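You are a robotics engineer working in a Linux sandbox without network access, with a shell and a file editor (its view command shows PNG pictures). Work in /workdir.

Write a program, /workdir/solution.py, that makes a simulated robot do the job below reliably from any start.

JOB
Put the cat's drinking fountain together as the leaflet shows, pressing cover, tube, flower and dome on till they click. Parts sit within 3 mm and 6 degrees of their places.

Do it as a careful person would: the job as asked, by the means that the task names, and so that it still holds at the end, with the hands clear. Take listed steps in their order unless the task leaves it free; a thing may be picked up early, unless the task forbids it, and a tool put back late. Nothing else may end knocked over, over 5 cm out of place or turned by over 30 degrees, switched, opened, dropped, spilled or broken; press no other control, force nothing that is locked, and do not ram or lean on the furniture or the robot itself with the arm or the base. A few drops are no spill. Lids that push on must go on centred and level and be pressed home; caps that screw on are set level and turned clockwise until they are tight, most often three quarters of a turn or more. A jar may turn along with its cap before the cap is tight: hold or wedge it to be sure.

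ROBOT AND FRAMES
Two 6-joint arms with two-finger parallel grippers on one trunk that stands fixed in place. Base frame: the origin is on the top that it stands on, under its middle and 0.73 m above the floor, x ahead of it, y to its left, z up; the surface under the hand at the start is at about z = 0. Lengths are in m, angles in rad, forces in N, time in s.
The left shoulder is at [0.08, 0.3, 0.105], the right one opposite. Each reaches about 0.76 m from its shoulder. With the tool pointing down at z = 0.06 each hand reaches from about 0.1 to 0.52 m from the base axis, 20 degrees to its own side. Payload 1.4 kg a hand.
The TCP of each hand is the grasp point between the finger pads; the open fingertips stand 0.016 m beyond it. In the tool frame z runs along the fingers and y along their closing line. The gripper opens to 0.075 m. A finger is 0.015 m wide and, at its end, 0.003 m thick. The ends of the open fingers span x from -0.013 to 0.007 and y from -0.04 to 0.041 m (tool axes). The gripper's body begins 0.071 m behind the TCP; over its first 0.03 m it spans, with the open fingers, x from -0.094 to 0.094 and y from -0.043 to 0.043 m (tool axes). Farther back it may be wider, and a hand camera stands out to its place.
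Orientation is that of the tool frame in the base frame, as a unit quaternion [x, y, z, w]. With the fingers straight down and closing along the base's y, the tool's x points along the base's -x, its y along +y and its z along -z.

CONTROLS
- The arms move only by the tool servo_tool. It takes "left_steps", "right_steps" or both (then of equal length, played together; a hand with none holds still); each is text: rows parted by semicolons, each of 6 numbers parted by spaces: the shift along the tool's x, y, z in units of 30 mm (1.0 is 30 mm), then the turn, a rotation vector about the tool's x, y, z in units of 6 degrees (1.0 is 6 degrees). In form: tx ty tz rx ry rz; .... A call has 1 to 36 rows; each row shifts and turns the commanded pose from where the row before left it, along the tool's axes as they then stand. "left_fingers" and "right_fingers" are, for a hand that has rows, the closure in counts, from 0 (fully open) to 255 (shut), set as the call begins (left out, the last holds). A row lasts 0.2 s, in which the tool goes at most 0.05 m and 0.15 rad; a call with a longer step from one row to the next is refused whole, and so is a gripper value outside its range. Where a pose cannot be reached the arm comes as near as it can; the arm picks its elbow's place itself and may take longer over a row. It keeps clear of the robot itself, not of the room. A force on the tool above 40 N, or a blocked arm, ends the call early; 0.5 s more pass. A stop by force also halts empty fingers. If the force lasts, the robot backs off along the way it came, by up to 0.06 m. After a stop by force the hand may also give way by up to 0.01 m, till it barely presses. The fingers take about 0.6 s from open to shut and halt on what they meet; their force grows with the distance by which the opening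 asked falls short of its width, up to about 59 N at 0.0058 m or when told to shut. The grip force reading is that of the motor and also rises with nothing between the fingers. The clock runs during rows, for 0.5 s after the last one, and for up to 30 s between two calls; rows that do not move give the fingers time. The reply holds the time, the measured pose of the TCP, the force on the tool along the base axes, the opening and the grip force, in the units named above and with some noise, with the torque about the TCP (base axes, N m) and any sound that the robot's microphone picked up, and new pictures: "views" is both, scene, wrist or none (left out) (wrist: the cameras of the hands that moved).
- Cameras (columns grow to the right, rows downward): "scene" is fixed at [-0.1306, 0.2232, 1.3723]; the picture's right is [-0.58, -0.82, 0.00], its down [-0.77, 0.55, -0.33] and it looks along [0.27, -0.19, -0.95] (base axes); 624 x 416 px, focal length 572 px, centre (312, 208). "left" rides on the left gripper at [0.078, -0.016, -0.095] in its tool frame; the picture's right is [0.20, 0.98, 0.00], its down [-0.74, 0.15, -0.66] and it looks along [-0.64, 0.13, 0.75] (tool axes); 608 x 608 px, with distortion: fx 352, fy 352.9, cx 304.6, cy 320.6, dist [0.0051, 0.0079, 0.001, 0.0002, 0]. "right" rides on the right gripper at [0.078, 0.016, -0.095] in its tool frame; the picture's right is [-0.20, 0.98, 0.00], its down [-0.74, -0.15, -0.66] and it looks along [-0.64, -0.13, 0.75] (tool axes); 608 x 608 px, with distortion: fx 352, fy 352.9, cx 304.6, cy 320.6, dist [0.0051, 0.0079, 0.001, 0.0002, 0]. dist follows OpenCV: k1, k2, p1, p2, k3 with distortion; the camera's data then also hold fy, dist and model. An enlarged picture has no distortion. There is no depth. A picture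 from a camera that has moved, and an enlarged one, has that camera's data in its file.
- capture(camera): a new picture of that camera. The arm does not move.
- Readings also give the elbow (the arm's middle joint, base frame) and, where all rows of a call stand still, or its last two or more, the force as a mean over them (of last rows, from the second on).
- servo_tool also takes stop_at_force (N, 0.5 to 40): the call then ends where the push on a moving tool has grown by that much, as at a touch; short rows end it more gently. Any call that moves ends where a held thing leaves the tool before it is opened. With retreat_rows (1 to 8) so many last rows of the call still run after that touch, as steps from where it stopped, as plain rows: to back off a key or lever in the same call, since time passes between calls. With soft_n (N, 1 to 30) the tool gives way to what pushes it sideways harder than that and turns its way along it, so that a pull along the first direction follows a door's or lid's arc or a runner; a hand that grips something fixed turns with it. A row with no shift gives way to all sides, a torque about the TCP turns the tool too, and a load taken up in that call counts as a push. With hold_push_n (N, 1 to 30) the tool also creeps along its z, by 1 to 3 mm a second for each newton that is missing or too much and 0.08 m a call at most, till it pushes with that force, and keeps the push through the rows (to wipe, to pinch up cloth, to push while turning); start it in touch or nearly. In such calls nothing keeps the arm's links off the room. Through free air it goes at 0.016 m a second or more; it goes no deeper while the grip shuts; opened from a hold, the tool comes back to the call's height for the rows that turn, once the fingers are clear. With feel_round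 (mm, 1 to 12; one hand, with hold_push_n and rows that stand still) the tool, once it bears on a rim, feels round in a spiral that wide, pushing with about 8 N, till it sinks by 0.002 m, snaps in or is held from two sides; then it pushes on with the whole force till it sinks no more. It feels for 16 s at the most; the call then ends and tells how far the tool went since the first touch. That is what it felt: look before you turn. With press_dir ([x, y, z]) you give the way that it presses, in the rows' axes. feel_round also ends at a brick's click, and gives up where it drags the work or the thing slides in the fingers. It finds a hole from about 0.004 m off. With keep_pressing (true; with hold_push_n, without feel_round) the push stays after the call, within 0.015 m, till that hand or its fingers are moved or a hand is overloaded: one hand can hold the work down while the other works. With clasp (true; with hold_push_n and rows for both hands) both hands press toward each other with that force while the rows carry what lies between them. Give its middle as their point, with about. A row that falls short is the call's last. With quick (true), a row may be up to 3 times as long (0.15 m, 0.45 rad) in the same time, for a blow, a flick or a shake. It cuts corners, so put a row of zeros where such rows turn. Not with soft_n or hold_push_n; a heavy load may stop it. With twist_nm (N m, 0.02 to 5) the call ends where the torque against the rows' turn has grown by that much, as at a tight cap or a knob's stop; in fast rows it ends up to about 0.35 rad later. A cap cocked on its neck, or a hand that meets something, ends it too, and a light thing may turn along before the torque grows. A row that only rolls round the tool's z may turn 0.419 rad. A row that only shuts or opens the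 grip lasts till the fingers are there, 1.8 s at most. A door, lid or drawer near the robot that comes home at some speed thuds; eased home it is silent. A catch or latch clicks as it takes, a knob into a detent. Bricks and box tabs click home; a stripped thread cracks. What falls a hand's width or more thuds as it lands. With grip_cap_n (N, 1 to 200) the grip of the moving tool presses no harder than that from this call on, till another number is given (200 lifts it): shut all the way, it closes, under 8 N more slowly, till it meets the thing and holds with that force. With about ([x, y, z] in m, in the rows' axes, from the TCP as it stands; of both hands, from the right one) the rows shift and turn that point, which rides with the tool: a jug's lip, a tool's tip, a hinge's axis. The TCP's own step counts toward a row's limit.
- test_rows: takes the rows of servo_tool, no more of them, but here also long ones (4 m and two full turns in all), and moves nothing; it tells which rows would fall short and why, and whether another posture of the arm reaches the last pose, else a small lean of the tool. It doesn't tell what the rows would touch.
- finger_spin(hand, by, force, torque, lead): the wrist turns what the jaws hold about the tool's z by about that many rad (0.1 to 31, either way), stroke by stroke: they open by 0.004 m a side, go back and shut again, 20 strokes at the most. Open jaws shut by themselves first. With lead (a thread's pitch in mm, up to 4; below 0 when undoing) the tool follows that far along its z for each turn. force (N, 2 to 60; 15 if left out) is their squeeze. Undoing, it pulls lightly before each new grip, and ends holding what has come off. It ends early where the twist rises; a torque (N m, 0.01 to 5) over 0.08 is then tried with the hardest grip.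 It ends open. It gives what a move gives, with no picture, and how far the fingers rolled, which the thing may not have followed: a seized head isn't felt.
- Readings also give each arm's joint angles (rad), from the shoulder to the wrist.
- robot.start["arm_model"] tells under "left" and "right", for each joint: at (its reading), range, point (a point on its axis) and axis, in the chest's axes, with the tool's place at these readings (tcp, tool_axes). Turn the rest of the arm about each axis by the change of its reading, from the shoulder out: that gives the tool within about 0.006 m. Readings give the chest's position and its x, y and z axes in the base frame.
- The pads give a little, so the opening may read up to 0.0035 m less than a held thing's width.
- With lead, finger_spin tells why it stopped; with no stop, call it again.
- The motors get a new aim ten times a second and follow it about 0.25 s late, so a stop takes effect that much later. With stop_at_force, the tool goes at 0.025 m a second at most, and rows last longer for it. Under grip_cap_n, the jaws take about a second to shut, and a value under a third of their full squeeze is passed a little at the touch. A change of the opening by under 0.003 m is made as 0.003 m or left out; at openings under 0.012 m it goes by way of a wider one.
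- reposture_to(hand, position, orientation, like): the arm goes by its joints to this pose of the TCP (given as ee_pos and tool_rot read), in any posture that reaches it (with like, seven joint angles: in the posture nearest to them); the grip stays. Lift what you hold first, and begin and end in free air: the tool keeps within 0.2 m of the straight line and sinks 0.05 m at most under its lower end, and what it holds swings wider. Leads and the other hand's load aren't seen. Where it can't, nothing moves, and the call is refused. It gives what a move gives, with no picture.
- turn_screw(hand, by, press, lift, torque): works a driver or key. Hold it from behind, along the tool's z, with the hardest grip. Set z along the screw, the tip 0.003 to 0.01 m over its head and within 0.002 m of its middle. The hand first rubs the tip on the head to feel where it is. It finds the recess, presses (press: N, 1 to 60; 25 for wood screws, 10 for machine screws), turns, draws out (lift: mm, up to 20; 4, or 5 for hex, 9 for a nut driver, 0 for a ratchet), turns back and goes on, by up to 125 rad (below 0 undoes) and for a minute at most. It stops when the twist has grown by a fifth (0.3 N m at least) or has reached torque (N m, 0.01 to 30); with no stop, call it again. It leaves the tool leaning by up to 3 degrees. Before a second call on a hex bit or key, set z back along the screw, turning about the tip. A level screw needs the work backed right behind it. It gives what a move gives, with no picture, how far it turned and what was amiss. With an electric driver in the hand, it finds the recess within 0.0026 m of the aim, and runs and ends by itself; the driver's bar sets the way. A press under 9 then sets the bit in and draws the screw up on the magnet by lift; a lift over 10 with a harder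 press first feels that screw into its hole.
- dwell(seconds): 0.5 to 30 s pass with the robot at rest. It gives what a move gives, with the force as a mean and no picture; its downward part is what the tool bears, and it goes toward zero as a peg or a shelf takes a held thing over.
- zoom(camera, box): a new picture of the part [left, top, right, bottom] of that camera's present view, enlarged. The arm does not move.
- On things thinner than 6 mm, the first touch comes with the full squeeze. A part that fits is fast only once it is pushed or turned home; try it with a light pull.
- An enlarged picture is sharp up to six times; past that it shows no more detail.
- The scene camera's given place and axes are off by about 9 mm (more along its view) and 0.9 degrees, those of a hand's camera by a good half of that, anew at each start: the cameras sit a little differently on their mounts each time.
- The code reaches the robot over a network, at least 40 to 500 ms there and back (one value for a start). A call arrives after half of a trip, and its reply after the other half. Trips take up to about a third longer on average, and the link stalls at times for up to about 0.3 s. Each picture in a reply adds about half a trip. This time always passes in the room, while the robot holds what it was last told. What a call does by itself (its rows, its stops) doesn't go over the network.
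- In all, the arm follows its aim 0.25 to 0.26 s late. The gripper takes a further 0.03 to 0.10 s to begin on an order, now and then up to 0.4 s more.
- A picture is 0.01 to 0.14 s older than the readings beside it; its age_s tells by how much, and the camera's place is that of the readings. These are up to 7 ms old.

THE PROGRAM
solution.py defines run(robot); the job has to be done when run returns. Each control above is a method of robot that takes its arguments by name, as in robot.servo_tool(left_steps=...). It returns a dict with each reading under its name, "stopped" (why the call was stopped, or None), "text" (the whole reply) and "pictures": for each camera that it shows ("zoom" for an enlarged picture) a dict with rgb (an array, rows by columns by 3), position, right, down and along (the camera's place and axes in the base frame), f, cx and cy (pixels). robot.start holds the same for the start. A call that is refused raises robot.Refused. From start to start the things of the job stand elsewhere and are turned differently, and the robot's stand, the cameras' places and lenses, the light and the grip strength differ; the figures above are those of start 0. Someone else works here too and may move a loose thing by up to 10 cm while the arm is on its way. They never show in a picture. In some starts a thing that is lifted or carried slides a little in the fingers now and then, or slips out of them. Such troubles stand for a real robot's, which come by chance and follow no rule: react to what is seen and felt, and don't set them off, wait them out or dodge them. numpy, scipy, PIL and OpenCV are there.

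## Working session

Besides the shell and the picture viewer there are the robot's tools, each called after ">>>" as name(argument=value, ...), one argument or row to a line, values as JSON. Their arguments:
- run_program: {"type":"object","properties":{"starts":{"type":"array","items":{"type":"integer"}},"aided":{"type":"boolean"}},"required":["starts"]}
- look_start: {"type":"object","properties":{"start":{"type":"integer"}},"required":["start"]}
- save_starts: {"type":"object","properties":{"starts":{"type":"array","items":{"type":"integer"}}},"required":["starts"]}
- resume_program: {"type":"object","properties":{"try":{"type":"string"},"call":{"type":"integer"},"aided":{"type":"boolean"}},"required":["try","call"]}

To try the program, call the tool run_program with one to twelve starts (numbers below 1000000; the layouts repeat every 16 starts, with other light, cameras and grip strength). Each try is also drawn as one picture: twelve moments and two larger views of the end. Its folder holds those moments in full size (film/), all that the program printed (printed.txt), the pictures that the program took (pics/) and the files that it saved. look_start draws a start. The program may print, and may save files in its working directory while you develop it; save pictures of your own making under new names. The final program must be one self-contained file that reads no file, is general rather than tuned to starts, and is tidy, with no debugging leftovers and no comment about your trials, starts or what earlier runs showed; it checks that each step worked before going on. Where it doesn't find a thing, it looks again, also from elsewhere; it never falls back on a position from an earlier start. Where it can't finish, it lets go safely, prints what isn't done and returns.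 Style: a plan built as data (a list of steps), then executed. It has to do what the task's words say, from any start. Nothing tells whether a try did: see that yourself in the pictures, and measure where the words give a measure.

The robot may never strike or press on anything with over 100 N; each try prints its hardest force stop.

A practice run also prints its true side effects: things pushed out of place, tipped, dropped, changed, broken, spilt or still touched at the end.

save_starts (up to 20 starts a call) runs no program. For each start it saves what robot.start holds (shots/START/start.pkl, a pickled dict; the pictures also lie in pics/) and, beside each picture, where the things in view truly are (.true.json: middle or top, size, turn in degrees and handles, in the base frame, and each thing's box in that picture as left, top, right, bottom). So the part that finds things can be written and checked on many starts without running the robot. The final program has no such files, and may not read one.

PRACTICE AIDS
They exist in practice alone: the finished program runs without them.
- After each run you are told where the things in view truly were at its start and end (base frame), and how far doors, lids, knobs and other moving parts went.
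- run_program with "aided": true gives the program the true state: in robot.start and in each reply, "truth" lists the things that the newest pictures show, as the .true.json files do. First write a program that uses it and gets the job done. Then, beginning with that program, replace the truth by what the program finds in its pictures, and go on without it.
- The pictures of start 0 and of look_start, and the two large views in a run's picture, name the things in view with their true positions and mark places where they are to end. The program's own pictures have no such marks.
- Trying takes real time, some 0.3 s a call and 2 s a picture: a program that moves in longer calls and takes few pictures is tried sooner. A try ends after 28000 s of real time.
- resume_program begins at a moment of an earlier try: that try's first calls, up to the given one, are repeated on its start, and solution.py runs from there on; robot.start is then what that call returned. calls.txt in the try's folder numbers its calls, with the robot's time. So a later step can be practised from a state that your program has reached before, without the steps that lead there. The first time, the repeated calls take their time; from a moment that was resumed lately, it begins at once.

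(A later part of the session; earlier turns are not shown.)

```bash
cd /workdir && cat src/45_room.py src/50_space.py src/55_scout.py
```

```text
# ---------------------------------------------------------------- what stands where

@dataclass(eq=False)
class Thing:
    kind: str
    pose: np.ndarray = None         # None while it is not known, or the thing is in a hand
    fitted: bool = False            # whether it has been built into the fountain
    last_seen: np.ndarray = None    # where to start looking for it once it is lost

    @property
    def shape(self):
        return SHAPES[self.kind]

    @property
    def middle(self):
        return carry(self.pose, Z * self.shape.height / 2)

    def lose(self):
        self.last_seen, self.pose, self.fitted = self.middle, None, False


BOARD_STUDS = {"holder": (-108 * MM, 60 * MM, BOARD_TOP), "peg": (-108 * MM, -60 * MM, BOARD_TOP)}
ROBOT_FEET = [box((-50, 50), (-50, 50), (0, 400))] + [
    box(xs, side * np.array(ys), zs) for side in (-1, 1)
    for xs, ys, zs in [((20, 104), (190, 395), (0, 12)), ((15, 100), (260, 340), (0, 120))]]


@lru_cache(None)
def robot_feet():
    return np.vstack([block.skin(5 * MM) for block in ROBOT_FEET])


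class Room:
    """All that is known of the things round the robot."""

    def __init__(self):
        self.things = {}
        for kind in LOOKS:
            for name in ("first filter", "second filter") if kind == "filter" else (kind,):
                self.things[name] = Thing(kind)
        self.board, self.basin = self.things.pop("board"), self.things["basin"]

    def __getitem__(self, name):
        return self.things[name]

    def standing(self, *without):
        return [thing for thing in self.things.values()
                if thing.pose is not None and thing not in without]

    def solids(self, *without):
        studs = BOARD_STUDS.items() if self.board.pose is not None else ()
        return ([(thing.shape, thing.pose) for thing in self.standing(*without)]
                + [(SHAPES[kind], self.board.pose @ frame(place)) for kind, place in studs])

    def cloud(self, *without):
        """Points all over everything that stands in the room."""
        return np.vstack([robot_feet()] + [carry(pose, shape.skin)
                                           for shape, pose in self.solids(*without)])

    def fence(self):
        """Points that keep the hands from the unknown past the board's ends and its far side."""
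        if self.board.pose is None:
            return np.zeros((0, 3))
        ends = np.mgrid[0:0.25:0.01, -0.43:0.44:0.86, 0:0.16:0.01].reshape(3, -1).T
        back = np.mgrid[0.24:0.25:0.1, -0.43:0.43:0.01, 0:0.3:0.01].reshape(3, -1).T
        return carry(self.board.pose, np.vstack([ends, back]))

    def floor(self, points):
        """The height of the table or the board under each point."""
        if self.board.pose is None:
            return np.full(len(points), BOARD_TOP)
        local = np.abs(carry(inverse(self.board.pose), points)[:, :2])
        return BOARD_TOP * np.all(local < self.board.shape.corners.max(0)[:2], 1)

    def resting(self, shape, pose):
        """The poses in which a thing may rest there: level, or tipped over the board's edge."""
        skin = carry(pose, shape.skin[::7])
        high = self.floor(skin) > 0
        steps = [np.zeros(3)]
        if 0.1 < high.mean() < 0.97:
            axis = unit(np.cross(Z, skin[~high].mean(0) - skin[high].mean(0)))
            steps += [axis * share * min(30 * DEG, BOARD_TOP / shape.radius) for share in (0.5, 0.9)]
        poses, middle = [], frame(skin.mean(0))
        for step in steps:
            tipped = nudged(middle, np.r_[0, 0, 0, step]) @ inverse(middle) @ pose
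            points = carry(tipped, shape.skin[::7])
            poses.append(shifted(tipped, Z * np.max(self.floor(points) - points[:, 2])))
        return poses

    def examine(self, thing, guess, views, shift=6 * MM, tilt=4 * DEG, most=3):
        """Fits a thing near a guessed pose in up to three views; None if none shows the place."""
        shape, others = thing.shape, self.solids(thing)
        chosen = best_views(views, shape, guess, most, others)
        if not chosen:
            return None
        pivot = Z * shape.height * (0.8 if guess[2, 2] > 0.5 else 0.5)
        doubt = doubt_of([shift, shift, 3 * MM], tilt, spin_doubt(shape), guess[:3, :3], pivot)
        spins = np.arange(0, 60, 15) if shape.fold == 6 and most > 1 else [0]
        fits = [max((locate(chosen[:1], shape, guess @ frame(rotation=turn(spin * DEG * Z)), doubt, others)
                     for spin in spins), key=lambda fit: fit.support)]
        if thing.kind == "dish":
            guess = fix_spin(chosen[0], shape, fits[0].pose, others)
            fits = [refine(chosen[:1], shape, guess, guess, doubt, others)]
        for view in chosen[1:]:
            last = fits[-1]
            slack = doubt_of(2.2 * MM, 0.5 * DEG, spin_doubt(shape) / 16, last.pose[:3, :3])
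            fits.append(locate([view], shape, last.pose, last.doubt + slack, others, keep=2))
        weights = [3, 2, 1][:len(fits)]
        return Fit(fits[-1].pose, np.average([fit.support for fit in fits], weights=weights),
                   np.average([fit.count for fit in fits], weights=weights), fits[-1].doubt)

    def best_way(self, thing, guesses, views):
        """Of the guessed ways for a thing to lie at one place, the one that explains most edges."""
        if thing is self.board:
            return self.examine(thing, guesses[0], views, tilt=0.3 * DEG)
        shape, usual = thing.shape, LOOKS[thing.kind].leans[0] * DEG
        tilt = min(5 * DEG, 1.5 * MM / shape.radius)

        def merit(pose, fit):
            if fit is None or abs((fit.pose - pose)[2] @ [0, 0, shape.height / 2, 1]) > 7 * MM:
                return -np.inf
            odds = 1 if abs(angle(fit.pose[:3, 2], Z) - usual) < 40 * DEG else 0.7
            return (fit.support - 0.25) * fit.count * odds

        poses = [pose for guess in guesses for pose in self.resting(shape, guess)]
        if len(poses) > 9:
            poses.sort(key=lambda pose: -merit(pose, self.examine(thing, pose, views, tilt=tilt, most=1)))
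            del poses[4:]
        tried = [(pose, self.examine(thing, pose, views, tilt=tilt)) for pose in poses]
        best = max(tried, key=lambda pair: merit(*pair))
        return best[1] if merit(*best) > -np.inf else None

    def suspects(self, thing, top, views):
        """Fits at the places of the map where a thing may be, the likeliest first."""
        thing.pose, found = None, []
        taken = top.covered(self.cloud(), thing.shape.radius > 0.05)
        for score, guesses in top.candidates(thing.kind, taken, 7):
            fit = self.best_way(thing, guesses, views) or Fit(self.resting(thing.shape, guesses[0])[0], 0.2, 0, None)
            found.append((fit.support + 0.06 * min(score, 3), fit))
            TRACE.append((thing.kind, guesses[0], score, fit))
            if fit.support > 0.64:
                break
        return [fit for _, fit in sorted(found, key=lambda pair: -pair[0])]

    def find(self, thing, top, views):
        """Looks for a thing on the map; tells whether it was found."""
        for fit in self.suspects(thing, top, views)[:1]:
            thing.pose = fit.pose if fit.support > 0.38 else None
        return thing.pose is not None

    def sightings(self, thing, views, doubt):
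        """A level thing's shape, its height, and its fit in each view that shows enough of it."""
        shape, others, pairs = thing.shape, self.solids(thing), []
        points = carry(thing.pose, shape.fixed_edges[::8, :3] * MM)
        for view in views:
            if np.mean(~view.hidden(points, others)) > (0.12 if thing is self.board else 0.6):
                fit = locate([view], shape, thing.pose, doubt, others, keep=2)
                pairs += [(view, fit)] * (fit.support > 0.5)
        return shape, 0 if thing is self.board else self.floor(thing.pose[None, :3, 3])[0], pairs


TRACE = []


# ---------------------------------------------------------------- keeping clear

def thinned(points, spacing):
    cells = np.round(points / spacing).astype(np.int64) @ [1, 1 << 16, 1 << 32]
    return points[np.unique(cells, return_index=True)[1]]


class Space:
    """The free room for one arm. All measures are clearances, told up to ENOUGH."""
    ENOUGH = 0.025

    def __init__(self, room, arm, without=(), alone=False):
        self.room, self.arm = room, arm
        clouds = [room.cloud(*without), room.fence()] + ([] if alone else [arm.other.cloud()])
        self.points = thinned(np.vstack(clouds), 2.5 * MM)
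        self.tree = cKDTree(self.points)
        self.other_tree = None if alone else cKDTree(clouds[-1])

    def for_hand(self, tool, gap):
        blocks = hand_blocks(round(gap / MM))
        corners = carry(tool, np.vstack([block.hull.points for block in blocks]))
        least = min(np.min(corners[:, 2] - self.room.floor(corners)), self.ENOUGH)
        low, high = corners.min(0) - least, corners.max(0) + least
        near = self.points[self.points[:, 2] > low[2]]
        local = carry(inverse(tool), near[np.all((near > low) & (near < high), 1)])
        return least_distance(blocks, local, least)

    def for_load(self, shape, pose):
        points = carry(pose, shape.skin[::max(1, len(shape.skin) // 700)])
        least = min(np.min(points[:, 2] - self.room.floor(points)), self.ENOUGH)
        return min(least, self.tree.query(points, distance_upper_bound=self.ENOUGH)[0].min())

    def for_posture(self, posture):
        """For the whole arm as it is, with what it holds."""
        arm, tool = self.arm, self.arm.true.pose(posture)
        least = self.for_hand(tool, arm.gap)
        if arm.held:
            least = min(least, self.for_load(arm.held.shape, tool @ arm.grip))
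        if self.other_tree:
            least = min(least, self.other_tree.query(arm.bones(posture))[0].min() - ARM_RADIUS)
        return min(least, self.tree.query(arm.bones(posture)[9:])[0].min() - ARM_RADIUS)

    def route(self, goal):
        """A chain of postures from where the arm is to the goal; None if none is free."""
        ends = np.array([self.arm.posture, goal])
        places = self.arm.true.pose(ends)[:, :3, 3]
        slack = np.array([self.for_posture(end) for end in ends]) - 1.5 * MM

        @lru_cache(None)
        def free(*posture):
            apart = np.linalg.norm(places - self.arm.true.pose(np.array(posture))[:3, 3], axis=1)
            return self.for_posture(np.array(posture)) > min(0.016, *(slack + 0.12 * apart))

        if all(free(*posture) for posture in sweep(*ends)):
            return ends
        nodes = np.vstack([ends, self.raised(ends)])
        costs = np.linalg.norm((nodes[:, None] - nodes) * JOINT_SWEEP, axis=2) + 0.06
        checked = set()
        for _ in range(400):
            lengths, before = dijkstra(costs, indices=1, return_predecessors=True)
            if np.isinf(lengths[0]):
                break
            chain = [0]
            while chain[-1] != 1:
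                chain.append(before[chain[-1]])
            for a, b in zip(chain, chain[1:]):
                if not free(*nodes[b]) and b != 1:
                    costs[b], costs[:, b] = np.inf, np.inf
                    break
                if (a, b) not in checked and not all(free(*q) for q in sweep(nodes[a], nodes[b])):
                    costs[a, b] = costs[b, a] = np.inf
                    break
                checked.add((a, b))
            else:
                return nodes[chain]
        return None

    def raised(self, ends):
        """Postures above the two ends of a route, and between them, with the tool tipped outward."""
        random, linkage = np.random.default_rng(0), self.arm.true
        shares = np.r_[np.zeros(70), np.ones(70), random.random(50)]
        seeds = ends[0] + shares[:, None] * (ends[1] - ends[0])
        goals = []
        for tool in linkage.pose(seeds):
            rise = random.uniform(0.01, 0.16)
            left = unit(np.cross(Z, tool[:3, 3] - linkage.points[0]))
            shift = rise * (Z + 0.25 * random.standard_normal(3))
            goals.append(nudged(tool, np.r_[shift, -left * random.uniform(0, 4) * rise]))
        postures, reached = linkage.solve(goals, seeds)
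        return postures[reached]


JOINT_SWEEP = np.array([0.4, 0.4, 0.35, 0.25, 0.2, 0.1])    # about how far a joint swings the hand


def sweep(start, end, spacing=0.012):
    """Postures along the straight way between two, the last one included."""
    count = int(np.linalg.norm((end - start) * JOINT_SWEEP) / spacing) + 1
    return np.linspace(start, end, count + 1)[1:]


def least_distance(blocks, points, limit):
    """The least distance of any point from any block, told up to the limit."""
    for block in blocks:
        reach = max(limit, 0)
        near = np.all((points > block.hull.min_bound - reach) & (points < block.hull.max_bound + reach), 1)
        limit = block.distance(points[near]).min(initial=limit)
    return limit


# ---------------------------------------------------------------- looking round

# Tool poses as (heading toward the other arm, radius, height, outward pitch, roll).
LOOKOUTS = [(-4, .36, .135, 4, 0), (40, .42, .18, 20, 0), (48, .31, .165, 6, 0), (60, .27, .16, 0, 80),
            (-10, .31, .18, 10, 110), (-20, .19, .16, 0, -45), (10, .23, .16, 0, -80),
            (40, .19, .16, 0, -80), (90, .23, .18, 10, -80), (60, .27, .18, 10, -80),
            (20, .42, .18, 20, -110)]
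PARKED = (-5, .26, .16, 0, 0)


class Scout:
    """Moves the two arms through free air and looks at things."""

    def __init__(self, robot):
        self.room = Room()
        self.arms = left, right = Arm(robot, "left"), Arm(robot, "right")
        left.other, right.other = right, left

    def travel(self, arm, goal, make_way=True):
        """Takes the arm to a posture, round whatever is in the way."""
        route = Space(self.room, arm).route(goal)
        if route is None and make_way and not arm.other.held:
            self.park(arm.other)
            route = Space(self.room, arm).route(goal)
        if route is None:
            raise Mishap(f"the {arm.name} arm finds no free way")
        postures = []
        for start, end in zip(route, route[1:]):
            postures += [*sweep(start, end, 0.028), end, end]
        arm.follow(postures[:-1], tested=True)

    def park(self, arm):
        parked = arm.posture_at(*PARKED)
        if np.abs(arm.posture - parked).max() > 0.1:
            self.travel(arm, parked, make_way=False)

    def tour(self):
        """Pictures of the whole table, from the hands that are free."""
        views = []
        for arm in self.arms:
            for lookout in (*LOOKOUTS, PARKED) * (not arm.held):
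                with suppress(Mishap):
                    self.travel(arm, arm.posture_at(*lookout))
                    views.append(arm.look())
        return views

    def recalibrate(self, views, sightings):
        calibrate(self.arms, [sighting for sighting in sightings if len(sighting[2]) > 1])
        for view in views:
            view.arm.place_view(view)

    def survey(self):
        """Finds all things, and from their pictures the errors of the arms."""
        for arm in self.arms:
            arm.measure_mount()
        self.understand(self.tour())

    def understand(self, views):
        room, basin, best = self.room, self.room.basin, None
        top = TopView(views, BOARD_TOP + basin.shape.height)
        for _, (guess,) in top.candidates("basin", top.covered(room.cloud(), True), 3):
            basin.pose = shifted(guess, Z * BOARD_TOP)
            sighting = room.sightings(basin, views, doubt_of([14 * MM, 14 * MM, 8 * MM], 2.5 * DEG))
            best = sighting if best is None or len(sighting[2]) > len(best[2]) else best
            if len(best[2]) > 5:
                break
        self.recalibrate(views, [best])
        room.find(basin, TopView(views, BOARD_TOP + basin.shape.height), views)
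        room.find(room.board, TopView(views, BOARD_TOP), views)
        top = TopView(views, 0.025)
        for thing in room.things.values():
            if thing.shape.radius > 0.05 and thing is not basin:
                room.find(thing, top, views)
        level = [thing for thing in (room.board, *room.standing())
                 if thing.pose is not None and angle(thing.pose[:3, 2], Z) < 2 * DEG]
        self.recalibrate(views, [room.sightings(thing, views, doubt_of(4 * MM, 0.8 * DEG, spin_doubt(thing.shape) / 8))
                                 for thing in level])
        for thing in room.board, *room.standing():
            thing.pose = room.examine(thing, thing.pose, views, 3 * MM, 0.5 * DEG).pose
        for thing, height in (room.board, 0), (basin, BOARD_TOP):
            thing.pose = frame([*thing.pose[:2, 3], height], swing(thing.pose[:3, 2], Z) @ thing.pose[:3, :3])
        top = TopView(views, 0.025)
        for thing in room.things.values():
            if thing.pose is None:
                room.find(thing, top, views)

    def vantage(self, arm, targets, elevation=55, apart=(), distance=0.19):
        """Takes the arm's camera where it has a good view of the targets (shape, pose): from
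        about that elevation, and across the lines of sight from the eyes in apart."""
        middle = np.mean([carry(pose, Z * shape.height / 2) for shape, pose in targets], 0)
        cameras = arm.true.pose(arm.lookouts) @ arm.mount
        outward = cameras[:, :3, 3] - middle
        lines = unit(outward)
        merits = -(((np.linalg.norm(outward, axis=1) - distance) / 0.08) ** 2
                   + (np.arccos(-np.sum(lines * cameras[:, :3, 2], 1)) / (24 * DEG)) ** 4
                   + ((np.arcsin(lines[:, 2]) / DEG - elevation) / 16) ** 2
                   + sum(2.5 * (lines @ unit(eye - middle)) ** 2 for eye in apart)
                   + 1.5 * np.linalg.norm((arm.lookouts - arm.posture) * JOINT_SWEEP, axis=1))
        space, solids, options = Space(self.room, arm), self.room.solids() + list(targets), []
        solids = [(shape, pose) for shape, pose in solids if np.linalg.norm(pose[:3, 3] - middle) < 0.15]
        for k in np.argsort(-merits)[:400]:
            if space.for_posture(arm.lookouts[k]) > 0.02:
                camera = arm.camera(arm.true.pose(arm.lookouts[k]))
                options.append((merits[k] + 6 * min(camera.share_seen(*target, solids) for target in targets), k))
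            if len(options) == 40:
                break
        for _, k in sorted(options, reverse=True)[:4]:
            try:
                return self.travel(arm, arm.lookouts[k])
            except Mishap:
                continue
        raise Mishap(f"the {arm.name} camera finds no place to look from")

    def nearest_arm(self, place):
        free = [arm for arm in self.arms if not arm.held]
        return min(free, key=lambda arm: np.linalg.norm(arm.told.points[0] - place))

    def inspect(self, thing):
        """Measures a loose thing from close by, from two sides; tells whether it was there."""
        room, shape, arm, views = self.room, thing.shape, self.nearest_arm(thing.middle), []
        for _ in range(2):
            self.vantage(arm, [(shape, thing.pose)], 50, [view.eye for view in views], 0.17 + shape.radius)
            views.append(arm.look(surround(shape, thing.pose, 12 * MM)))
        fit = room.examine(thing, thing.pose, views, 3 * MM, min(6 * DEG, 2 * MM / shape.radius))
        if fit is None or fit.support < 0.5:
            NOTE("doubtful", thing, fit, [])
            guesses = [shifted(pose, thing.middle * [1, 1, 0]) for pose in footprints(thing.kind)[1]]
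            fit = room.best_way(thing, guesses, views)
        NOTE("inspect", thing, fit, views[-1:])
        if fit is None or fit.support < 0.42:
            thing.pose = None
            return False
        thing.pose = fit.pose
        return True

    def look_about(self, place):
        """Pictures of the surroundings of a place, from three sides."""
        arm, views = self.nearest_arm(place), []
        for _ in range(3):
            with suppress(Mishap):
                self.vantage(arm, [(SHAPES["plate"], frame(place * [1, 1, 0]))], 70,
                             [view.eye for view in views], 0.3)
                views.append(arm.look())
        return views

    def seek(self, thing):
        """Makes sure of where a loose thing is, looking farther and farther afield if need be."""
        if thing.pose is not None:
            thing.last_seen = thing.middle
            if self.inspect(thing):
                return
        for near in [True] * (thing.last_seen is not None) + [False]:
            views = self.look_about(thing.last_seen) if near else self.tour()
            for fit in self.room.suspects(thing, TopView(views, 0.02), views)[:3]:
                thing.pose = fit.pose
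                NOTE("suspect", thing, fit, [])
                if self.inspect(thing):
                    return
        raise Mishap(f"the {thing.kind} is nowhere to be seen")


def surround(shape, pose, margin):
    """Points that mark out a thing with some room round it."""
    return (carry(pose, shape.corners)[:, None] + margin * np.vstack([np.eye(3), -np.eye(3)])).reshape(-1, 3)


def NOTE(*a):
    pass
```

```bash
cd /workdir && cat src/60_handle.py src/70_build.py; cat dev/rec.py dev/x3.py dev/lg.py dev/cal.py dev/show.py build.sh
```

```text
# ---------------------------------------------------------------- picking up and handing over

PAD = np.array([1, 0, 12]) * MM         # the point between the fingertips that takes hold


@dataclass(frozen=True)
class Hold:
    """A way to take a thing: across a width (mm) at a height on its axis (mm), with the tool
    tipped from straight down the axis by one of the pitches (degrees, the best first)."""
    width: float
    height: float
    pitches: tuple
    squeeze: float = 25
    spins: tuple = tuple(range(0, 360, 15))
    offset: float = 0

    def grips(self):
        """The thing's poses in the tool's axes, each with the rank of its pitch."""
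        place = np.array([self.offset, 0, self.height]) * MM
        return [(frame(PAD) @ inverse(frame(place, turn(spin * DEG * Z) @ turn((180 - pitch) * DEG * Y))), rank)
                for rank, pitch in enumerate(self.pitches) for spin in self.spins]


@dataclass
class Grasp:
    arm: Arm
    hold: Hold
    grip: np.ndarray
    opening: float
    posture: np.ndarray         # in which the arm waits before the thing
    merit: float


def ease(linkage, postures):
    """How far postures are from the joints' limits, from 0 (at one) to 1 (well away)."""
    room = np.minimum(postures - linkage.limits[:, 0], linkage.limits[:, 1] - postures)
    return np.clip(room / 0.25, 0, 1).min(-1)


def within_reach(arm, tools, *shifts):
    """For tool poses and each shift of them: the postures, and the least ease (0 if out of reach)."""
    postures, reached = arm.true.solve(tools)
    least = ease(arm.true, postures) * reached
    for shift in shifts:
        kept = np.flatnonzero(least)
        moved = tools[kept].copy()
        moved[:, :3, 3] += (np.zeros((len(tools), 3)) + shift)[kept]
        if len(kept):
            others, reached = arm.true.solve(moved, postures[kept])
            least[kept] = np.minimum(least[kept], ease(arm.true, others) * reached)
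    return postures, least


class Handler(Scout):
    """Takes things into the fingers."""
    STANDOFF = 0.04

    def grasps(self, arm, thing, pose, hold):
        """The ways in which the arm can take a thing at that pose, the best first."""
        space, found = Space(self.room, arm, [thing], alone=True), []
        grips = [(grip @ flip, rank) for grip, rank in hold.grips() for flip in thing.shape.flips]
        tools = np.array([pose @ inverse(grip) for grip, _ in grips])
        ahead = self.STANDOFF * tools[:, :3, 2]
        hovers, eases = within_reach(arm, tools @ frame(-self.STANDOFF * Z), ahead, ahead + 0.025 * Z)
        for k in np.flatnonzero(eases):
            for spare in 16, 8:
                opening = min((hold.width + spare) * MM, FULL_GAP)
                clear = space.for_hand(tools[k], opening)
                if clear > 1 * MM:
                    merit = min(clear / (6 * MM), 1) + eases[k] + spare / 32 - 0.15 * grips[k][1]
                    found.append(Grasp(arm, hold, grips[k][0], opening, hovers[k], merit))
        return sorted(found, key=lambda grasp: -grasp.merit)

    def take(self, thing, grasp):
        """Closes the fingers on a thing, after a last look at it from close by."""
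        arm, shape, giver = grasp.arm, thing.shape, grasp.arm.other
        handed = giver.held is thing
        pose, back = giver.tool @ giver.grip if handed else thing.pose, frame(-self.STANDOFF * Z)
        hover = pose @ inverse(grasp.grip) @ back
        arm.set_fingers(grasp.opening)
        self.travel(arm, grasp.posture)
        arm.settle(hover, 3 * MM)
        view = arm.look(surround(shape, pose, 8 * MM))
        view.blockers = [body for body in view.blockers if body[0] is not shape]
        doubt = doubt_of(2.2 * MM, min(3 * DEG, 1 * MM / shape.radius), spin_doubt(shape) / 4, pose[:3, :3], Z * shape.height / 2)
        fit = locate([view], shape, pose, doubt, self.room.solids(thing))
        NOTE("take", thing, fit, [view], between(pose, fit.pose))
        if fit.support < 0.42:
            if not handed:
                thing.lose()
            raise Mishap(f"the {thing.kind} is no longer where it was")
        tool = fit.pose @ inverse(grasp.grip)
        arm.settle(tool @ frame(-0.016 * Z))
        arm.reach(tool)
        NOTE("reached", between(arm.tool, tool))
        arm.set_fingers(0, grasp.hold.squeeze)
        NOTE("gap", arm.gap)
        if abs(arm.gap / MM - grasp.hold.width + 0.5) > 2.6:
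            arm.set_fingers(grasp.opening)
            arm.glide(tool @ back)
            raise Mishap(f"the fingers did not close on the {thing.kind}")
        arm.held, arm.hold, arm.grip, thing.pose = thing, grasp.hold, grasp.grip, None
        if handed:
            giver.held = None
            giver.set_fingers(min(giver.gap + 14 * MM, FULL_GAP))
            giver.glide(giver.tool @ back)
        else:
            arm.glide(shifted(arm.tool, 0.025 * Z))
        self.measure_grip(arm)

    def meetings(self, giver, hold, suits):
        """Postures in which the giver can offer its load, each with the other hand's grasp."""
        taker, thing, random = giver.other, giver.held, np.random.default_rng(0)
        opening, skin = min((hold.width + 12) * MM, FULL_GAP), hand_skin(round(giver.gap / MM))
        options = []
        for grip, rank in hold.grips():
            for grip in (grip @ flip for flip in thing.shape.flips):
                meeting = giver.grip @ inverse(grip)
                clear = least_distance(hand_blocks(round(opening / MM)), carry(inverse(meeting), skin), 5 * MM)
                if clear > 1.5 * MM and suits(taker, grip):
                    options.append((grip, clear / (5 * MM) - 0.15 * rank))
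        if not options:
            return
        postures = random.uniform(*(giver.told.limits.T + [[0.15], [-0.15]]), (300000, 6))
        poses = giver.true.pose(postures) @ giver.grip
        kept = np.all(np.abs(poses[:, :3, 3] - [0.27, 0, 0.21]) < [0.08, 0.1, 0.06], 1)
        postures, poses = postures[kept], poses[kept]
        pairs = random.integers(0, [len(poses), len(options)], (8000, 2))
        tools = poses[pairs[:, 0]] @ np.array([inverse(grip) for grip, _ in options])[pairs[:, 1]]
        kept = tools[:, :3, 2] @ unit(np.array([0.5, -taker.side, -0.8])) > 0.5
        pairs, tools = pairs[kept], tools[kept]
        hovers, eases = within_reach(taker, tools @ frame(-self.STANDOFF * Z), self.STANDOFF * tools[:, :3, 2])
        merits = (eases + ease(giver.true, postures[pairs[:, 0]]) + [options[k][1] for k in pairs[:, 1]]
                  - 0.5 * (tools[:, 2, 2] + giver.true.pose(postures[pairs[:, 0]])[:, 2, 2]))
        spaces = [Space(self.room, arm, alone=True) for arm in (giver, taker)]
        for k in [k for k in np.argsort(-merits)[:150] if eases[k]]:
            posture = postures[pairs[k, 0]]
            apart = np.linalg.norm(giver.bones(posture)[:, None] - taker.bones(hovers[k]), axis=2).min()
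            if apart > 2 * ARM_RADIUS + 0.05 and min(spaces[0].for_posture(posture), spaces[1].for_posture(hovers[k])) > 0.02:
                yield posture, Grasp(taker, hold, options[pairs[k, 1]][0], opening, hovers[k], merits[k])

    def hand_over(self, giver, hold, suits):
        """Passes the load to the other hand, in a grip that suits; tells whether there was a way."""
        for posture, grasp in self.meetings(giver, hold, suits):
            NOTE("meeting", posture, grasp.posture, grasp.merit)
            self.park(grasp.arm)
            self.travel(giver, posture)
            self.measure_grip(giver)
            self.take(giver.held, grasp)
            self.park(giver)
            return True
        return False

    def measure_grip(self, arm):
        """Looks at what the hand holds, to see how it sits in the fingers."""
        thing, tool = arm.held, arm.tool
        view = arm.look(surround(thing.shape, tool @ arm.grip, 5 * MM))
        doubt = doubt_along(tool[:3, :3], np.array([2, 0.5, 2]) * MM, np.array([1.5, 5, 1.5]) * DEG,
                            tool[:3, :3] @ (PAD - arm.grip[:3, 3]))
        fit = locate([view], thing.shape, tool @ arm.grip, doubt)
        NOTE("grip", thing, fit, [view], between(arm.grip, inverse(tool) @ fit.pose))
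        if fit.support > 0.45:
            arm.grip = inverse(tool) @ fit.pose
        return fit.support > 0.45


# ---------------------------------------------------------------- putting parts in place

@dataclass(frozen=True)
class Step:
    """One step of the leaflet. Heights are in mm."""
    part: str
    seat: str               # the thing that the part is lined up with
    height: float           # of the part above its seat, when it is home
    hovers: tuple           # the heights above home at which it is lined up
    hold: Hold              # how the part is held to put it in place
    spare: Hold = None      # how it is picked up if it does not stand upright
    click: bool = False     # whether it has to be pressed home
    drop: float = 0         # how far above home it is let go
    wide: bool = False      # whether it hides the seat from the camera of the hand that holds it


class Builder(Handler):
    """Lines parts up over their seats, and sets or presses them down."""

    def homes(self, step):
        """The poses in which a step's part is in its place."""
        seat = self.room[step.seat]
        place = carry(seat.pose, Z * step.height * MM)
        if step.part.endswith("filter"):
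            sides = [frame(place, seat.pose[:3, :3] @ turn(spin * Z)) @ frame(FILTER_OFFSET * MM * X)
                     for spin in (0, np.pi)]
            taken = [thing.pose for thing in self.room.standing() if thing.kind == "filter" and thing.fitted]
            return [side for side in sides if all(side[:3, 0] @ other[:3, 0] < 0 for other in taken)]
        spins = (80, 90, 100, 260, 270, 280) if step.part == "dish" else range(0, 360, 10)
        return [frame(place, turn(spin * DEG * Z)) for spin in spins]

    def placing(self, arm, step, grip, space):
        """The best home pose for a part so held, and its merit; None if there is none."""
        homes = self.homes(step)
        tools = np.array([shifted(home, Z * step.drop * MM) @ inverse(grip) for home in homes])
        postures, eases = within_reach(arm, tools, Z * (step.hovers[0] - step.drop + 4) * MM)
        merits = eases - 0.3 * np.abs(postures[:, 5])
        best = None
        for k in [k for k in np.argsort(-merits)[:8] if eases[k]]:
            clear = space.for_hand(tools[k], min((step.hold.width + 6) * MM, FULL_GAP))
            if clear > 0.5 * MM and (best is None or merits[k] + min(clear / (6 * MM), 1) > best[1]):
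                best = homes[k], merits[k] + min(clear / (6 * MM), 1)
        return best

    def fetch(self, step):
        """Gets a step's part into a hand, in a grip that lets it be put in place; gives the arm."""
        part = self.room[step.part]
        spaces, verdicts = {arm: Space(self.room, arm, [part], alone=True) for arm in self.arms}, {}

        def suits(arm, grip):
            if step.part == "tube" and grip[2, 2] > 0:
                grip = grip @ part.shape.flips[1]
            key = arm, tuple((grip if part.shape.fold in (1, 2) else grip[:, 2:]).round(3).flat)
            if key not in verdicts:
                verdicts[key] = self.placing(arm, step, grip, spaces[arm])
            return verdicts[key] is not None

        for _ in range(4):
            arm = next((arm for arm in self.arms if arm.held is part), None)
            if arm is None:
                self.seek(part)
                self.take(part, self.best_grasp(part, part.pose, step, suits))
            elif arm.hold is step.hold and suits(arm, arm.grip):
                if step.part == "tube" and arm.grip[2, 2] > 0:
                    arm.grip = arm.grip @ part.shape.flips[1]
                return arm
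            elif arm.hold is step.hold or not self.hand_over(arm, step.hold, suits):
                raise Mishap("put down")
        raise Mishap(f"the {step.part} cannot be taken in a grip that suits")

    def best_grasp(self, part, pose, step, suits):
        for hold in filter(None, (step.hold, step.spare)):
            grasps = sorted((grasp for arm in self.arms for grasp in self.grasps(arm, part, pose, hold)),
                            key=lambda grasp: -grasp.merit)
            if grasps:
                return next((grasp for grasp in grasps if hold is step.spare or suits(grasp.arm, grasp.grip)), grasps[0])
        raise Mishap(f"the {step.part} cannot be reached")

    def compare(self, step, pose, view):
        """Where one picture shows the part, counted from where it shows the seat."""
        part, seat = self.room[step.part], self.room[step.seat]
        others = self.room.solids(seat, part)
        own = view.arm.held is part
        blockers, view.blockers = view.blockers, [body for body in view.blockers if body[0] is not part.shape]
        doubt = doubt_of(2.5 * MM, 0.5 * DEG, spin_doubt(seat.shape) / 8, seat.pose[:3, :3], Z * seat.shape.height)
        base = locate([view], seat.shape, seat.pose, doubt, others + [(part.shape, pose)])
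        doubt = doubt_of((1 if own else 2.5) * MM, 1.5 * DEG, spin_doubt(part.shape) / 4, pose[:3, :3])
        fit = locate([view], part.shape, pose, doubt, others + [(seat.shape, base.pose)])
        mouth = Z * step.height * MM if step.seat in ("basin", "dish") else Z * seat.shape.height
        error = carry(seat.pose, mouth) - carry(base.pose, mouth)
        SHOT("compare", view, [(part.shape, fit.pose), (seat.shape, base.pose)], others, round(fit.support, 2), fit.count, round(base.support, 2), base.count, error, between(pose, shifted(fit.pose, error)))
        view.blockers = blockers
        if min(fit.support, base.support) < 0.4 or min(fit.count, base.count) < 25:
            return None
        effect = np.c_[np.eye(3), np.cross(np.eye(3), base.pose[:3, :3] @ mouth).T]
        line = (pose[:3, 3] - view.eye) * 0.008
        doubt = fit.doubt + doubt_of(0.15 * MM, 0.4 * DEG, 0.4 * DEG)
        doubt[:3, :3] += effect @ base.doubt @ effect.T + np.outer(line, line)
        return Fit(shifted(fit.pose, error), fit.support, fit.count, doubt)

    def glance(self, arm, step, pose):
        part, seat = self.room[step.part], self.room[step.seat]
        points = np.vstack([surround(part.shape, pose, 5 * MM), surround(seat.shape, seat.pose, 5 * MM)])
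        if step.seat == "basin":
            points = points[np.linalg.norm(points - pose[:3, 3], axis=1) < 0.045]
        return self.compare(step, pose, arm.look(points))

    def line_up(self, arm, step, home):
        """Brings the held part exactly over its home; gives the tool's pose for the part at home."""
        part, seat, observer = arm.held, self.room[step.seat], arm.other
        grip, doubt = arm.grip, doubt_of(3 * MM, 0.7 * DEG, 1 * DEG)
        for stage, hover in enumerate(step.hovers):
            goal = shifted(home, Z * hover * MM)
            for attempt in range(4):
                arm.settle(goal @ inverse(grip))
                pose, fits, eyes = arm.tool @ arm.grip, [], [arm.camera(arm.tool).eye]
                if stage == attempt == 0:
                    targets = [(part.shape, pose), (seat.shape, seat.pose)]
                    self.vantage(observer, targets, 20 if step.wide else 45, [] if step.wide else eyes, 0.22)
                    if step.wide:
                        fits.append(self.glance(observer, step, pose))
                        self.vantage(observer, targets, 20, [observer.camera(observer.tool).eye], 0.22)
                fits += [self.glance(viewer, step, pose) for viewer in (observer, arm)[:2 - step.wide]]
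                if not any(fits):
                    raise Mishap(f"the {step.part} and its seat cannot be seen")
                fit = fuse(arm.tool @ grip, doubt, list(filter(None, fits)))
                grip, doubt = inverse(arm.tool) @ fit.pose, fit.doubt + doubt_of(0.6 * MM, 0.2 * DEG, 0.2 * DEG)
                if part.shape.fold != 1:
                    home = frame(home[:3, 3], swing(fit.pose[:3, 2], Z) @ fit.pose[:3, :3])
                    goal = shifted(home, Z * hover * MM)
                miss = between(fit.pose, goal)
                NOTE("miss", miss, np.sqrt(np.diag(fit.doubt)))
                if np.linalg.norm(miss[:2]) < 0.6 * MM and np.linalg.norm(miss[3:]) < 1.2 * DEG:
                    break
        return home, home @ inverse(grip)


def SHOT(*a):
    pass


PLAN = [
    Step("pump", "basin", 8.5, (12,), Hold(42, 14, (5, 8, 2))),
    Step("impeller", "pump", 11, (23,), Hold(16, 20.5, (8, 5, 12), 15, tuple(range(0, 360, 60))),
         Hold(10.3, 5.5, (180, 270, 200, 250, 225, 165), 15), drop=4),
    Step("cover", "pump", 26, (15,), Hold(33, 7.5, (11, 8, 14)), click=True),
    Step("foam ring", "pump", 5.2, (51, 27), Hold(58, 10, (5, 8, 2), 8)),
    Step("tube", "cover", 14, (15,), Hold(16, 40, (13, 16, 10)), Hold(16, 16, (270, 255, 285, 240, 90, 105, 120)), click=True),
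    Step("dish", "tube", 3.7, (61,), Hold(38, 17, (15, 18, 21)), wide=True),
    Step("first filter", "dish", 3.5, (28, 15), Hold(4, 12, (20, 12, 28, 5), 25, (90, 270), 8)),
    Step("second filter", "dish", 3.5, (28, 15), Hold(4, 12, (20, 12, 28, 5), 25, (90, 270), 8)),
    Step("plate", "tube", 23, (42,), Hold(34, 16.5, (15, 18, 21)), wide=True),
    Step("flower", "tube", 48, (16,), Hold(24, 18, (16, 19, 22)), click=True),
    Step("dome", "flower", 18, (14,), Hold(32, 6.5, (16, 19, 22)), click=True),
]


import pickle as _pickle, time as _time, os as _os
np.set_printoptions(precision=1,suppress=True,linewidth=170)
_U=np.array([MM,MM,MM,DEG,DEG,DEG])
_NAMES={'fountain basin':'basin','cordless pump':'pump','impeller':'impeller','impeller cover':'cover','foam ring':'foam ring','riser tube':'tube','filter dish':'dish','carbon filter':'filter','drinking plate':'plate','flower spout':'flower','flower dome':'dome'}
class Rec:
    def __init__(s,robot): s.robot=robot; s.start=robot.start; s.Refused=robot.Refused; s.log=[('start',{},robot.start)]; s.truth={}; s.n=0; s.t=0; globals()['REC']=s
    def __getattr__(s,name):
        if name.startswith('__'): raise AttributeError(name)
        def call(**kw):
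            r=getattr(s.robot,name)(**kw); s.log.append((name,kw,r)); s.n+=1; s.t=r.get('time',s.t); s.last=r
            for t in r.get('truth') or []: s.truth[t['name'],t['centre'][1]>0 if t['name']=='carbon filter' else 0]=t
            return r
        return call
    def save(s): _pickle.dump(s.log,open('log.pkl','wb'))
def _draw(v,items,others=()):
    a=np.clip(v.rgb*(150/max(40,np.percentile(v.rgb,85))),0,255).astype(np.uint8)
    for k,(sh,T) in enumerate(items):
        pts,tan=v.visible_edges(sh,T,[it for j,it in enumerate(items) if j!=k]+list(others))
        if not len(pts): continue
        o,d,_,_=edge_terms(v,pts,tan,T)
        for u,dd in zip(v.project(carry(T,pts)),d): cv2.circle(a,tuple((u*16).astype(int)),20,(0,255,0) if dd<1.2 else (255,0,0),-1,cv2.LINE_AA,4)
    return a
_N=[0]
def _shot(tag,v,items,others=()):
    _N[0]+=1; cv2.imwrite('d%03d_%s.jpg'%(_N[0],tag.replace(' ','_')),_draw(v,items,others)[...,::-1]); return _N[0]
def _true(thing,pose):
    ts=[t for t in REC.truth.values() if _NAMES.get(t['name'])==thing.kind]
    if not ts: return ''
    m=carry(pose,Z*thing.shape.height/2); t=min(ts,key=lambda t:np.linalg.norm(m-t['centre']))
    return 'err%s tilt %.1f/%d'%((m-t['centre'])/MM,angle(pose[:3,2],Z)/DEG,t['tilt'])
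def NOTE(tag,*a):
    out=[]
    if len(a)>2 and isinstance(a[0],Thing):
        thing,fit,views=a[:3]; a=a[3:]; out+=[thing.kind]
        if fit: out+=['sup %.2f n%d'%(fit.support,fit.count),_true(thing,fit.pose),'pic',*[_shot(tag+'_'+thing.kind,v,[(thing.shape,fit.pose)]) for v in views]]
    for x in a:
        if isinstance(x,np.ndarray) and x.shape==(6,): x=x/_U
        elif isinstance(x,np.ndarray) and x.shape==(3,): x=x/MM
        elif isinstance(x,float): x=round(x,4)
        out.append(x)
    print('#%d t%.0f'%(REC.n,REC.t),tag,*out,flush=True)
def checkpoint(w,name):
    rs=[a.robot for a in w.arms]
    for a in w.arms: a.robot=None; a.__dict__.pop('lookouts',None)
    st=dict(n=REC.n,truth=REC.truth,things={k:(t.pose,t.fitted) for k,t in w.room.things.items()},board=w.room.board.pose,start=REC.start,
        arms=[dict(true=vars(a.true),held=[k for k,t in w.room.things.items() if t is a.held],hold=a.hold and vars(a.hold),**{k:getattr(a,k) for k in ('mount_error','finger_mount','grip','aim','reading','posture','gap')}) for a in w.arms])
    _pickle.dump(st,open('cp_%s.pkl'%name.replace(' ','_'),'wb'))
    for a,r in zip(w.arms,rs): a.robot=r
    print('CHECKPOINT',name,'call',REC.n)
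def restore(cls,robot,path):
    st=_pickle.load(open(path,'rb')); robot.start=st['start']; robot.n=st['n']; robot.truth=st['truth']; w=cls(robot); w.room.board.pose=st['board']
    for k,(p,f) in st['things'].items(): w.room[k].pose=p; w.room[k].fitted=f
    for a,d in zip(w.arms,st['arms']):
        d=dict(d); a.true=Linkage.__new__(Linkage); vars(a.true).update(d.pop('true')); h=d.pop('held'); a.held=w.room[h[0]] if h else None; h=d.pop('hold'); a.hold=h and Hold(**h); vars(a).update(d)
    return w
def SHOT(tag,v,items,others,*a): NOTE(tag,v.arm.name,'pic',_shot(tag,v,items,others),*a)
def state(a,tag=''): r=REC.last; NOTE('  state',tag,'aim-read',between(a.reading,a.aim),'F',np.array(r.get(a.name+'_mean force',r[a.name+'_contact_force'])).tolist(),'gap',a.gap,r['stopped'],[l for l in r['text'].split('\n') if not l.startswith(('left','right','chest','time'))])
def tr(kind): print('   truth',[(t['centre'],t['tilt']) for t in REC.truth.values() if _NAMES.get(t['name'])==kind])
def over(w,a,step):
    home,m=w.placing(a,step,a.grip,Space(w.room,a,[],True)); print('merit',m)
    w.travel(a,a.true.solve(shifted(home,Z*(step.hovers[0]+3)*MM)@inverse(a.grip))[0][0])
    return w.line_up(a,step,home)
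def letgo(w,a,step,home):
    a.nudge(between(a.aim,a.reading)); th=a.let_go(); a.set_fingers(min(FULL_GAP,(step.hold.width+7)*MM)); th.pose=home; th.fitted=True
    a.glide(shifted(a.tool,Z*.022)); w.glance(a.other,step,home); tr(th.kind)
def run(robot):
    robot=Rec(robot); w=restore(Builder,robot,'/workdir/runs/013_start1/cp_pump.pkl'); t=_time.time(); w.room['pump'].pose[2,3]=.0175
    try:
        for step in PLAN[1:2]:
            a=w.fetch(step); checkpoint(w,step.part+' held')
            home,tool=over(w,a,step)
            goal=shifted(tool,Z*step.drop*MM); a.reach(goal); NOTE('down',between(a.tool,goal)); state(a)
            letgo(w,a,step,home); checkpoint(w,step.part); print(_time.time()-t)
        step=PLAN[2]; a=w.fetch(step); home,tool=over(w,a,step); _pickle.dump((home,tool),open('ht.pkl','wb')); checkpoint(w,'cover over')
    finally: robot.save()
from geo import *
import glob,sys,os
np.set_printoptions(precision=2,suppress=True,linewidth=170)
U=np.array([MM,MM,MM,DEG,DEG,DEG])
exec(open('/workdir/dev/rec.py').read())
class Dummy: pass
def load(run,cp=None):
    """worker, and list of (call, view maker, truth) for all pictures of a run"""
    d=glob.glob(f'/workdir/runs/{run}')[0]; log=pickle.load(open(d+'/log.pkl','rb'))
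    cp=glob.glob(f'/workdir/runs/{cp}')[0] if cp else d+'/cp_survey.pkl'
    w=restore(Builder,Dummy(),cp); n0=pickle.load(open(cp,'rb'))['n'] if not cp.startswith(d) else 0
    for a in w.arms: a.held=None
    out={}; tr=dict(pickle.load(open(cp,'rb'))['truth']); last=None
    for i,(name,kw,r) in enumerate(log):
        for t in r.get('truth') or []: tr[t['name'],t['centre'][1]>0 if t['name']=='carbon filter' else 0]=t
        if 'left_ee_pos' in r and name!='start': last=r
        if name in('zoom','capture') and last is not None:
            def mk(r=r,kw=kw,last=last):
                for a in w.arms: a.read(last)
                a=w.arms[kw['camera']=='right']; return a.view_of(list(r['pictures'].values())[0])
            out[i+n0]=(mk,dict(tr))
    return w,out
def tru(tr,kind): return [t for t in tr.values() if NAMES.get(t['name'])==kind][0]
from geo import *
np.set_printoptions(precision=2,suppress=True,linewidth=170)
def calib(par,make,fixed,obs,widths=(12,10,8,6,5,4,3,2,2,1.5,1.5,1.5),sd=1.0,tilt=3):
    """obs: list of [views, pose, others]"""
    par=dict(par); names=[k for k in par if k not in fixed]; p0=dict(par); priors=[o[1].copy() for o in obs]
    for w in widths:
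        sh=make(par); alts=[make({**par,k:par[k]+1e-4}) for k in names]
        n=6*len(obs)+len(names); H=np.zeros((n,n)); b=np.zeros(n); sup=[]
        for i,o in enumerate(obs):
            T=o[1]; B=np.linalg.inv(doubt_of(0.01,tilt*DEG,(10 if sh.fold else 0)*DEG,T[:3,:3])); ii=np.arange(6*i,6*i+6); H[np.ix_(ii,ii)]+=B; b[ii]+=B@between(T,priors[i])
            for v in o[0]:
                eye=carry(inverse(T),v.eye); P_,Tn=sh.edges(eye); ok=~v.hidden(carry(T,P_),[(sh,T)]+list(o[2]))
                off,d,sl,_=edge_terms(v,P_[ok],Tn[ok],T); JV=[]
                for a in alts:
                    Q=a.edges(eye)[0]
                    JV.append(np.sum(sl[:,:3]*((Q-P_)[ok]@T[:3,:3].T),1)/1e-4 if len(Q)==len(P_) else 0*off)
                Jm=np.c_[sl,np.array(JV).T]; idx=np.r_[ii,np.arange(n-len(names),n)]; ww=w*min(1,max(0.4,v.f/1000)) if w>3 else w
                wt=np.maximum(1-(d/ww)**2,0)**2/(0.3*ww)**2*0.3
                H[np.ix_(idx,idx)]+=Jm.T@(Jm*wt[:,None]); b[idx]+=Jm.T@(wt*off); sup.append(np.mean(np.exp(-.5*d**2)))
        idx=np.arange(n-len(names),n); H[idx,idx]+=1/sd**2; b[idx]+=np.array([p0[k]-par[k] for k in names])/sd**2
        x=np.linalg.solve(H,b); C=np.linalg.inv(H)
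        for k,dx in zip(names,x[idx]): par[k]+=dx
        for i,o in enumerate(obs): o[1]=nudged(o[1],x[6*i:6*i+6])
    print('  ',', '.join('%s=%.2f(%.2f)'%(k,par[k],np.sqrt(C[j,j])) for k,j in zip(names,idx)),np.round(sup,2))
    return par
from scipy.ndimage import maximum_filter
def votes(obs,rr,zz,tol=0.7,n=72):
    a=np.linspace(0,2*np.pi,n,endpoint=False); R,Zz=np.meshgrid(rr,zz); tot=[]
    for o in obs:
        T=o[1]
        for v in o[0]:
            P_=np.concatenate([R[...,None,None]*polar(1,a),np.broadcast_to(Zz[...,None,None],R.shape+(n,1))],-1).reshape(-1,3)*MM
            Tn=np.tile(np.c_[polar(1,a+np.pi/2),0*a],(R.size,1))
            off,d,_=v.match(carry(T,P_),Tn@T[:3,:3].T); tot.append(np.exp(-.5*(d/tol)**2).reshape(R.shape+(n,)).mean(-1))
    return np.array(tot)
def peaks(obs,rr,zz,top=12,**kw):
    V=votes(obs,rr,zz,**kw); S=V.mean(0); k=np.argwhere((S==maximum_filter(S,5))); k=k[np.argsort(-S[k[:,0],k[:,1]])][:top]
    print('   ',' '.join('(%.1f,%.1f:%.2f)'%(rr[j],zz[i],S[i,j]) for i,j in k)); return S
import sys,glob
from mont import *
run=sys.argv[1]; d=glob.glob(f'/workdir/runs/{run}')[0]; size=int(sys.argv[2]); fs=[]
for a in sys.argv[3:]:
    if '-' in a and a[0].isdigit(): lo,hi=map(int,a.split('-')); fs+=[f for k in range(lo,hi+1) for f in glob.glob(f'{d}/d{k:03d}_*')]
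    elif a.isdigit(): fs+=glob.glob(f'{d}/d{int(a):03d}_*')
    else: fs+=sorted(glob.glob(f'{d}/{a}'))
mont([np.array(Image.open(f).convert('RGB')) for f in fs],'/workdir/pics/a.png',cols=min(len(fs),max(1,1600//size)),size=size,tags=[f.split('/')[-1][:-4] for f in fs])
#!/bin/bash
# build.sh [extra files...] : concatenates src into dev/lib.py and solution.py
cd /workdir; cat src/*.py > dev/lib.py; cat src/*.py "$@" > solution.py
```

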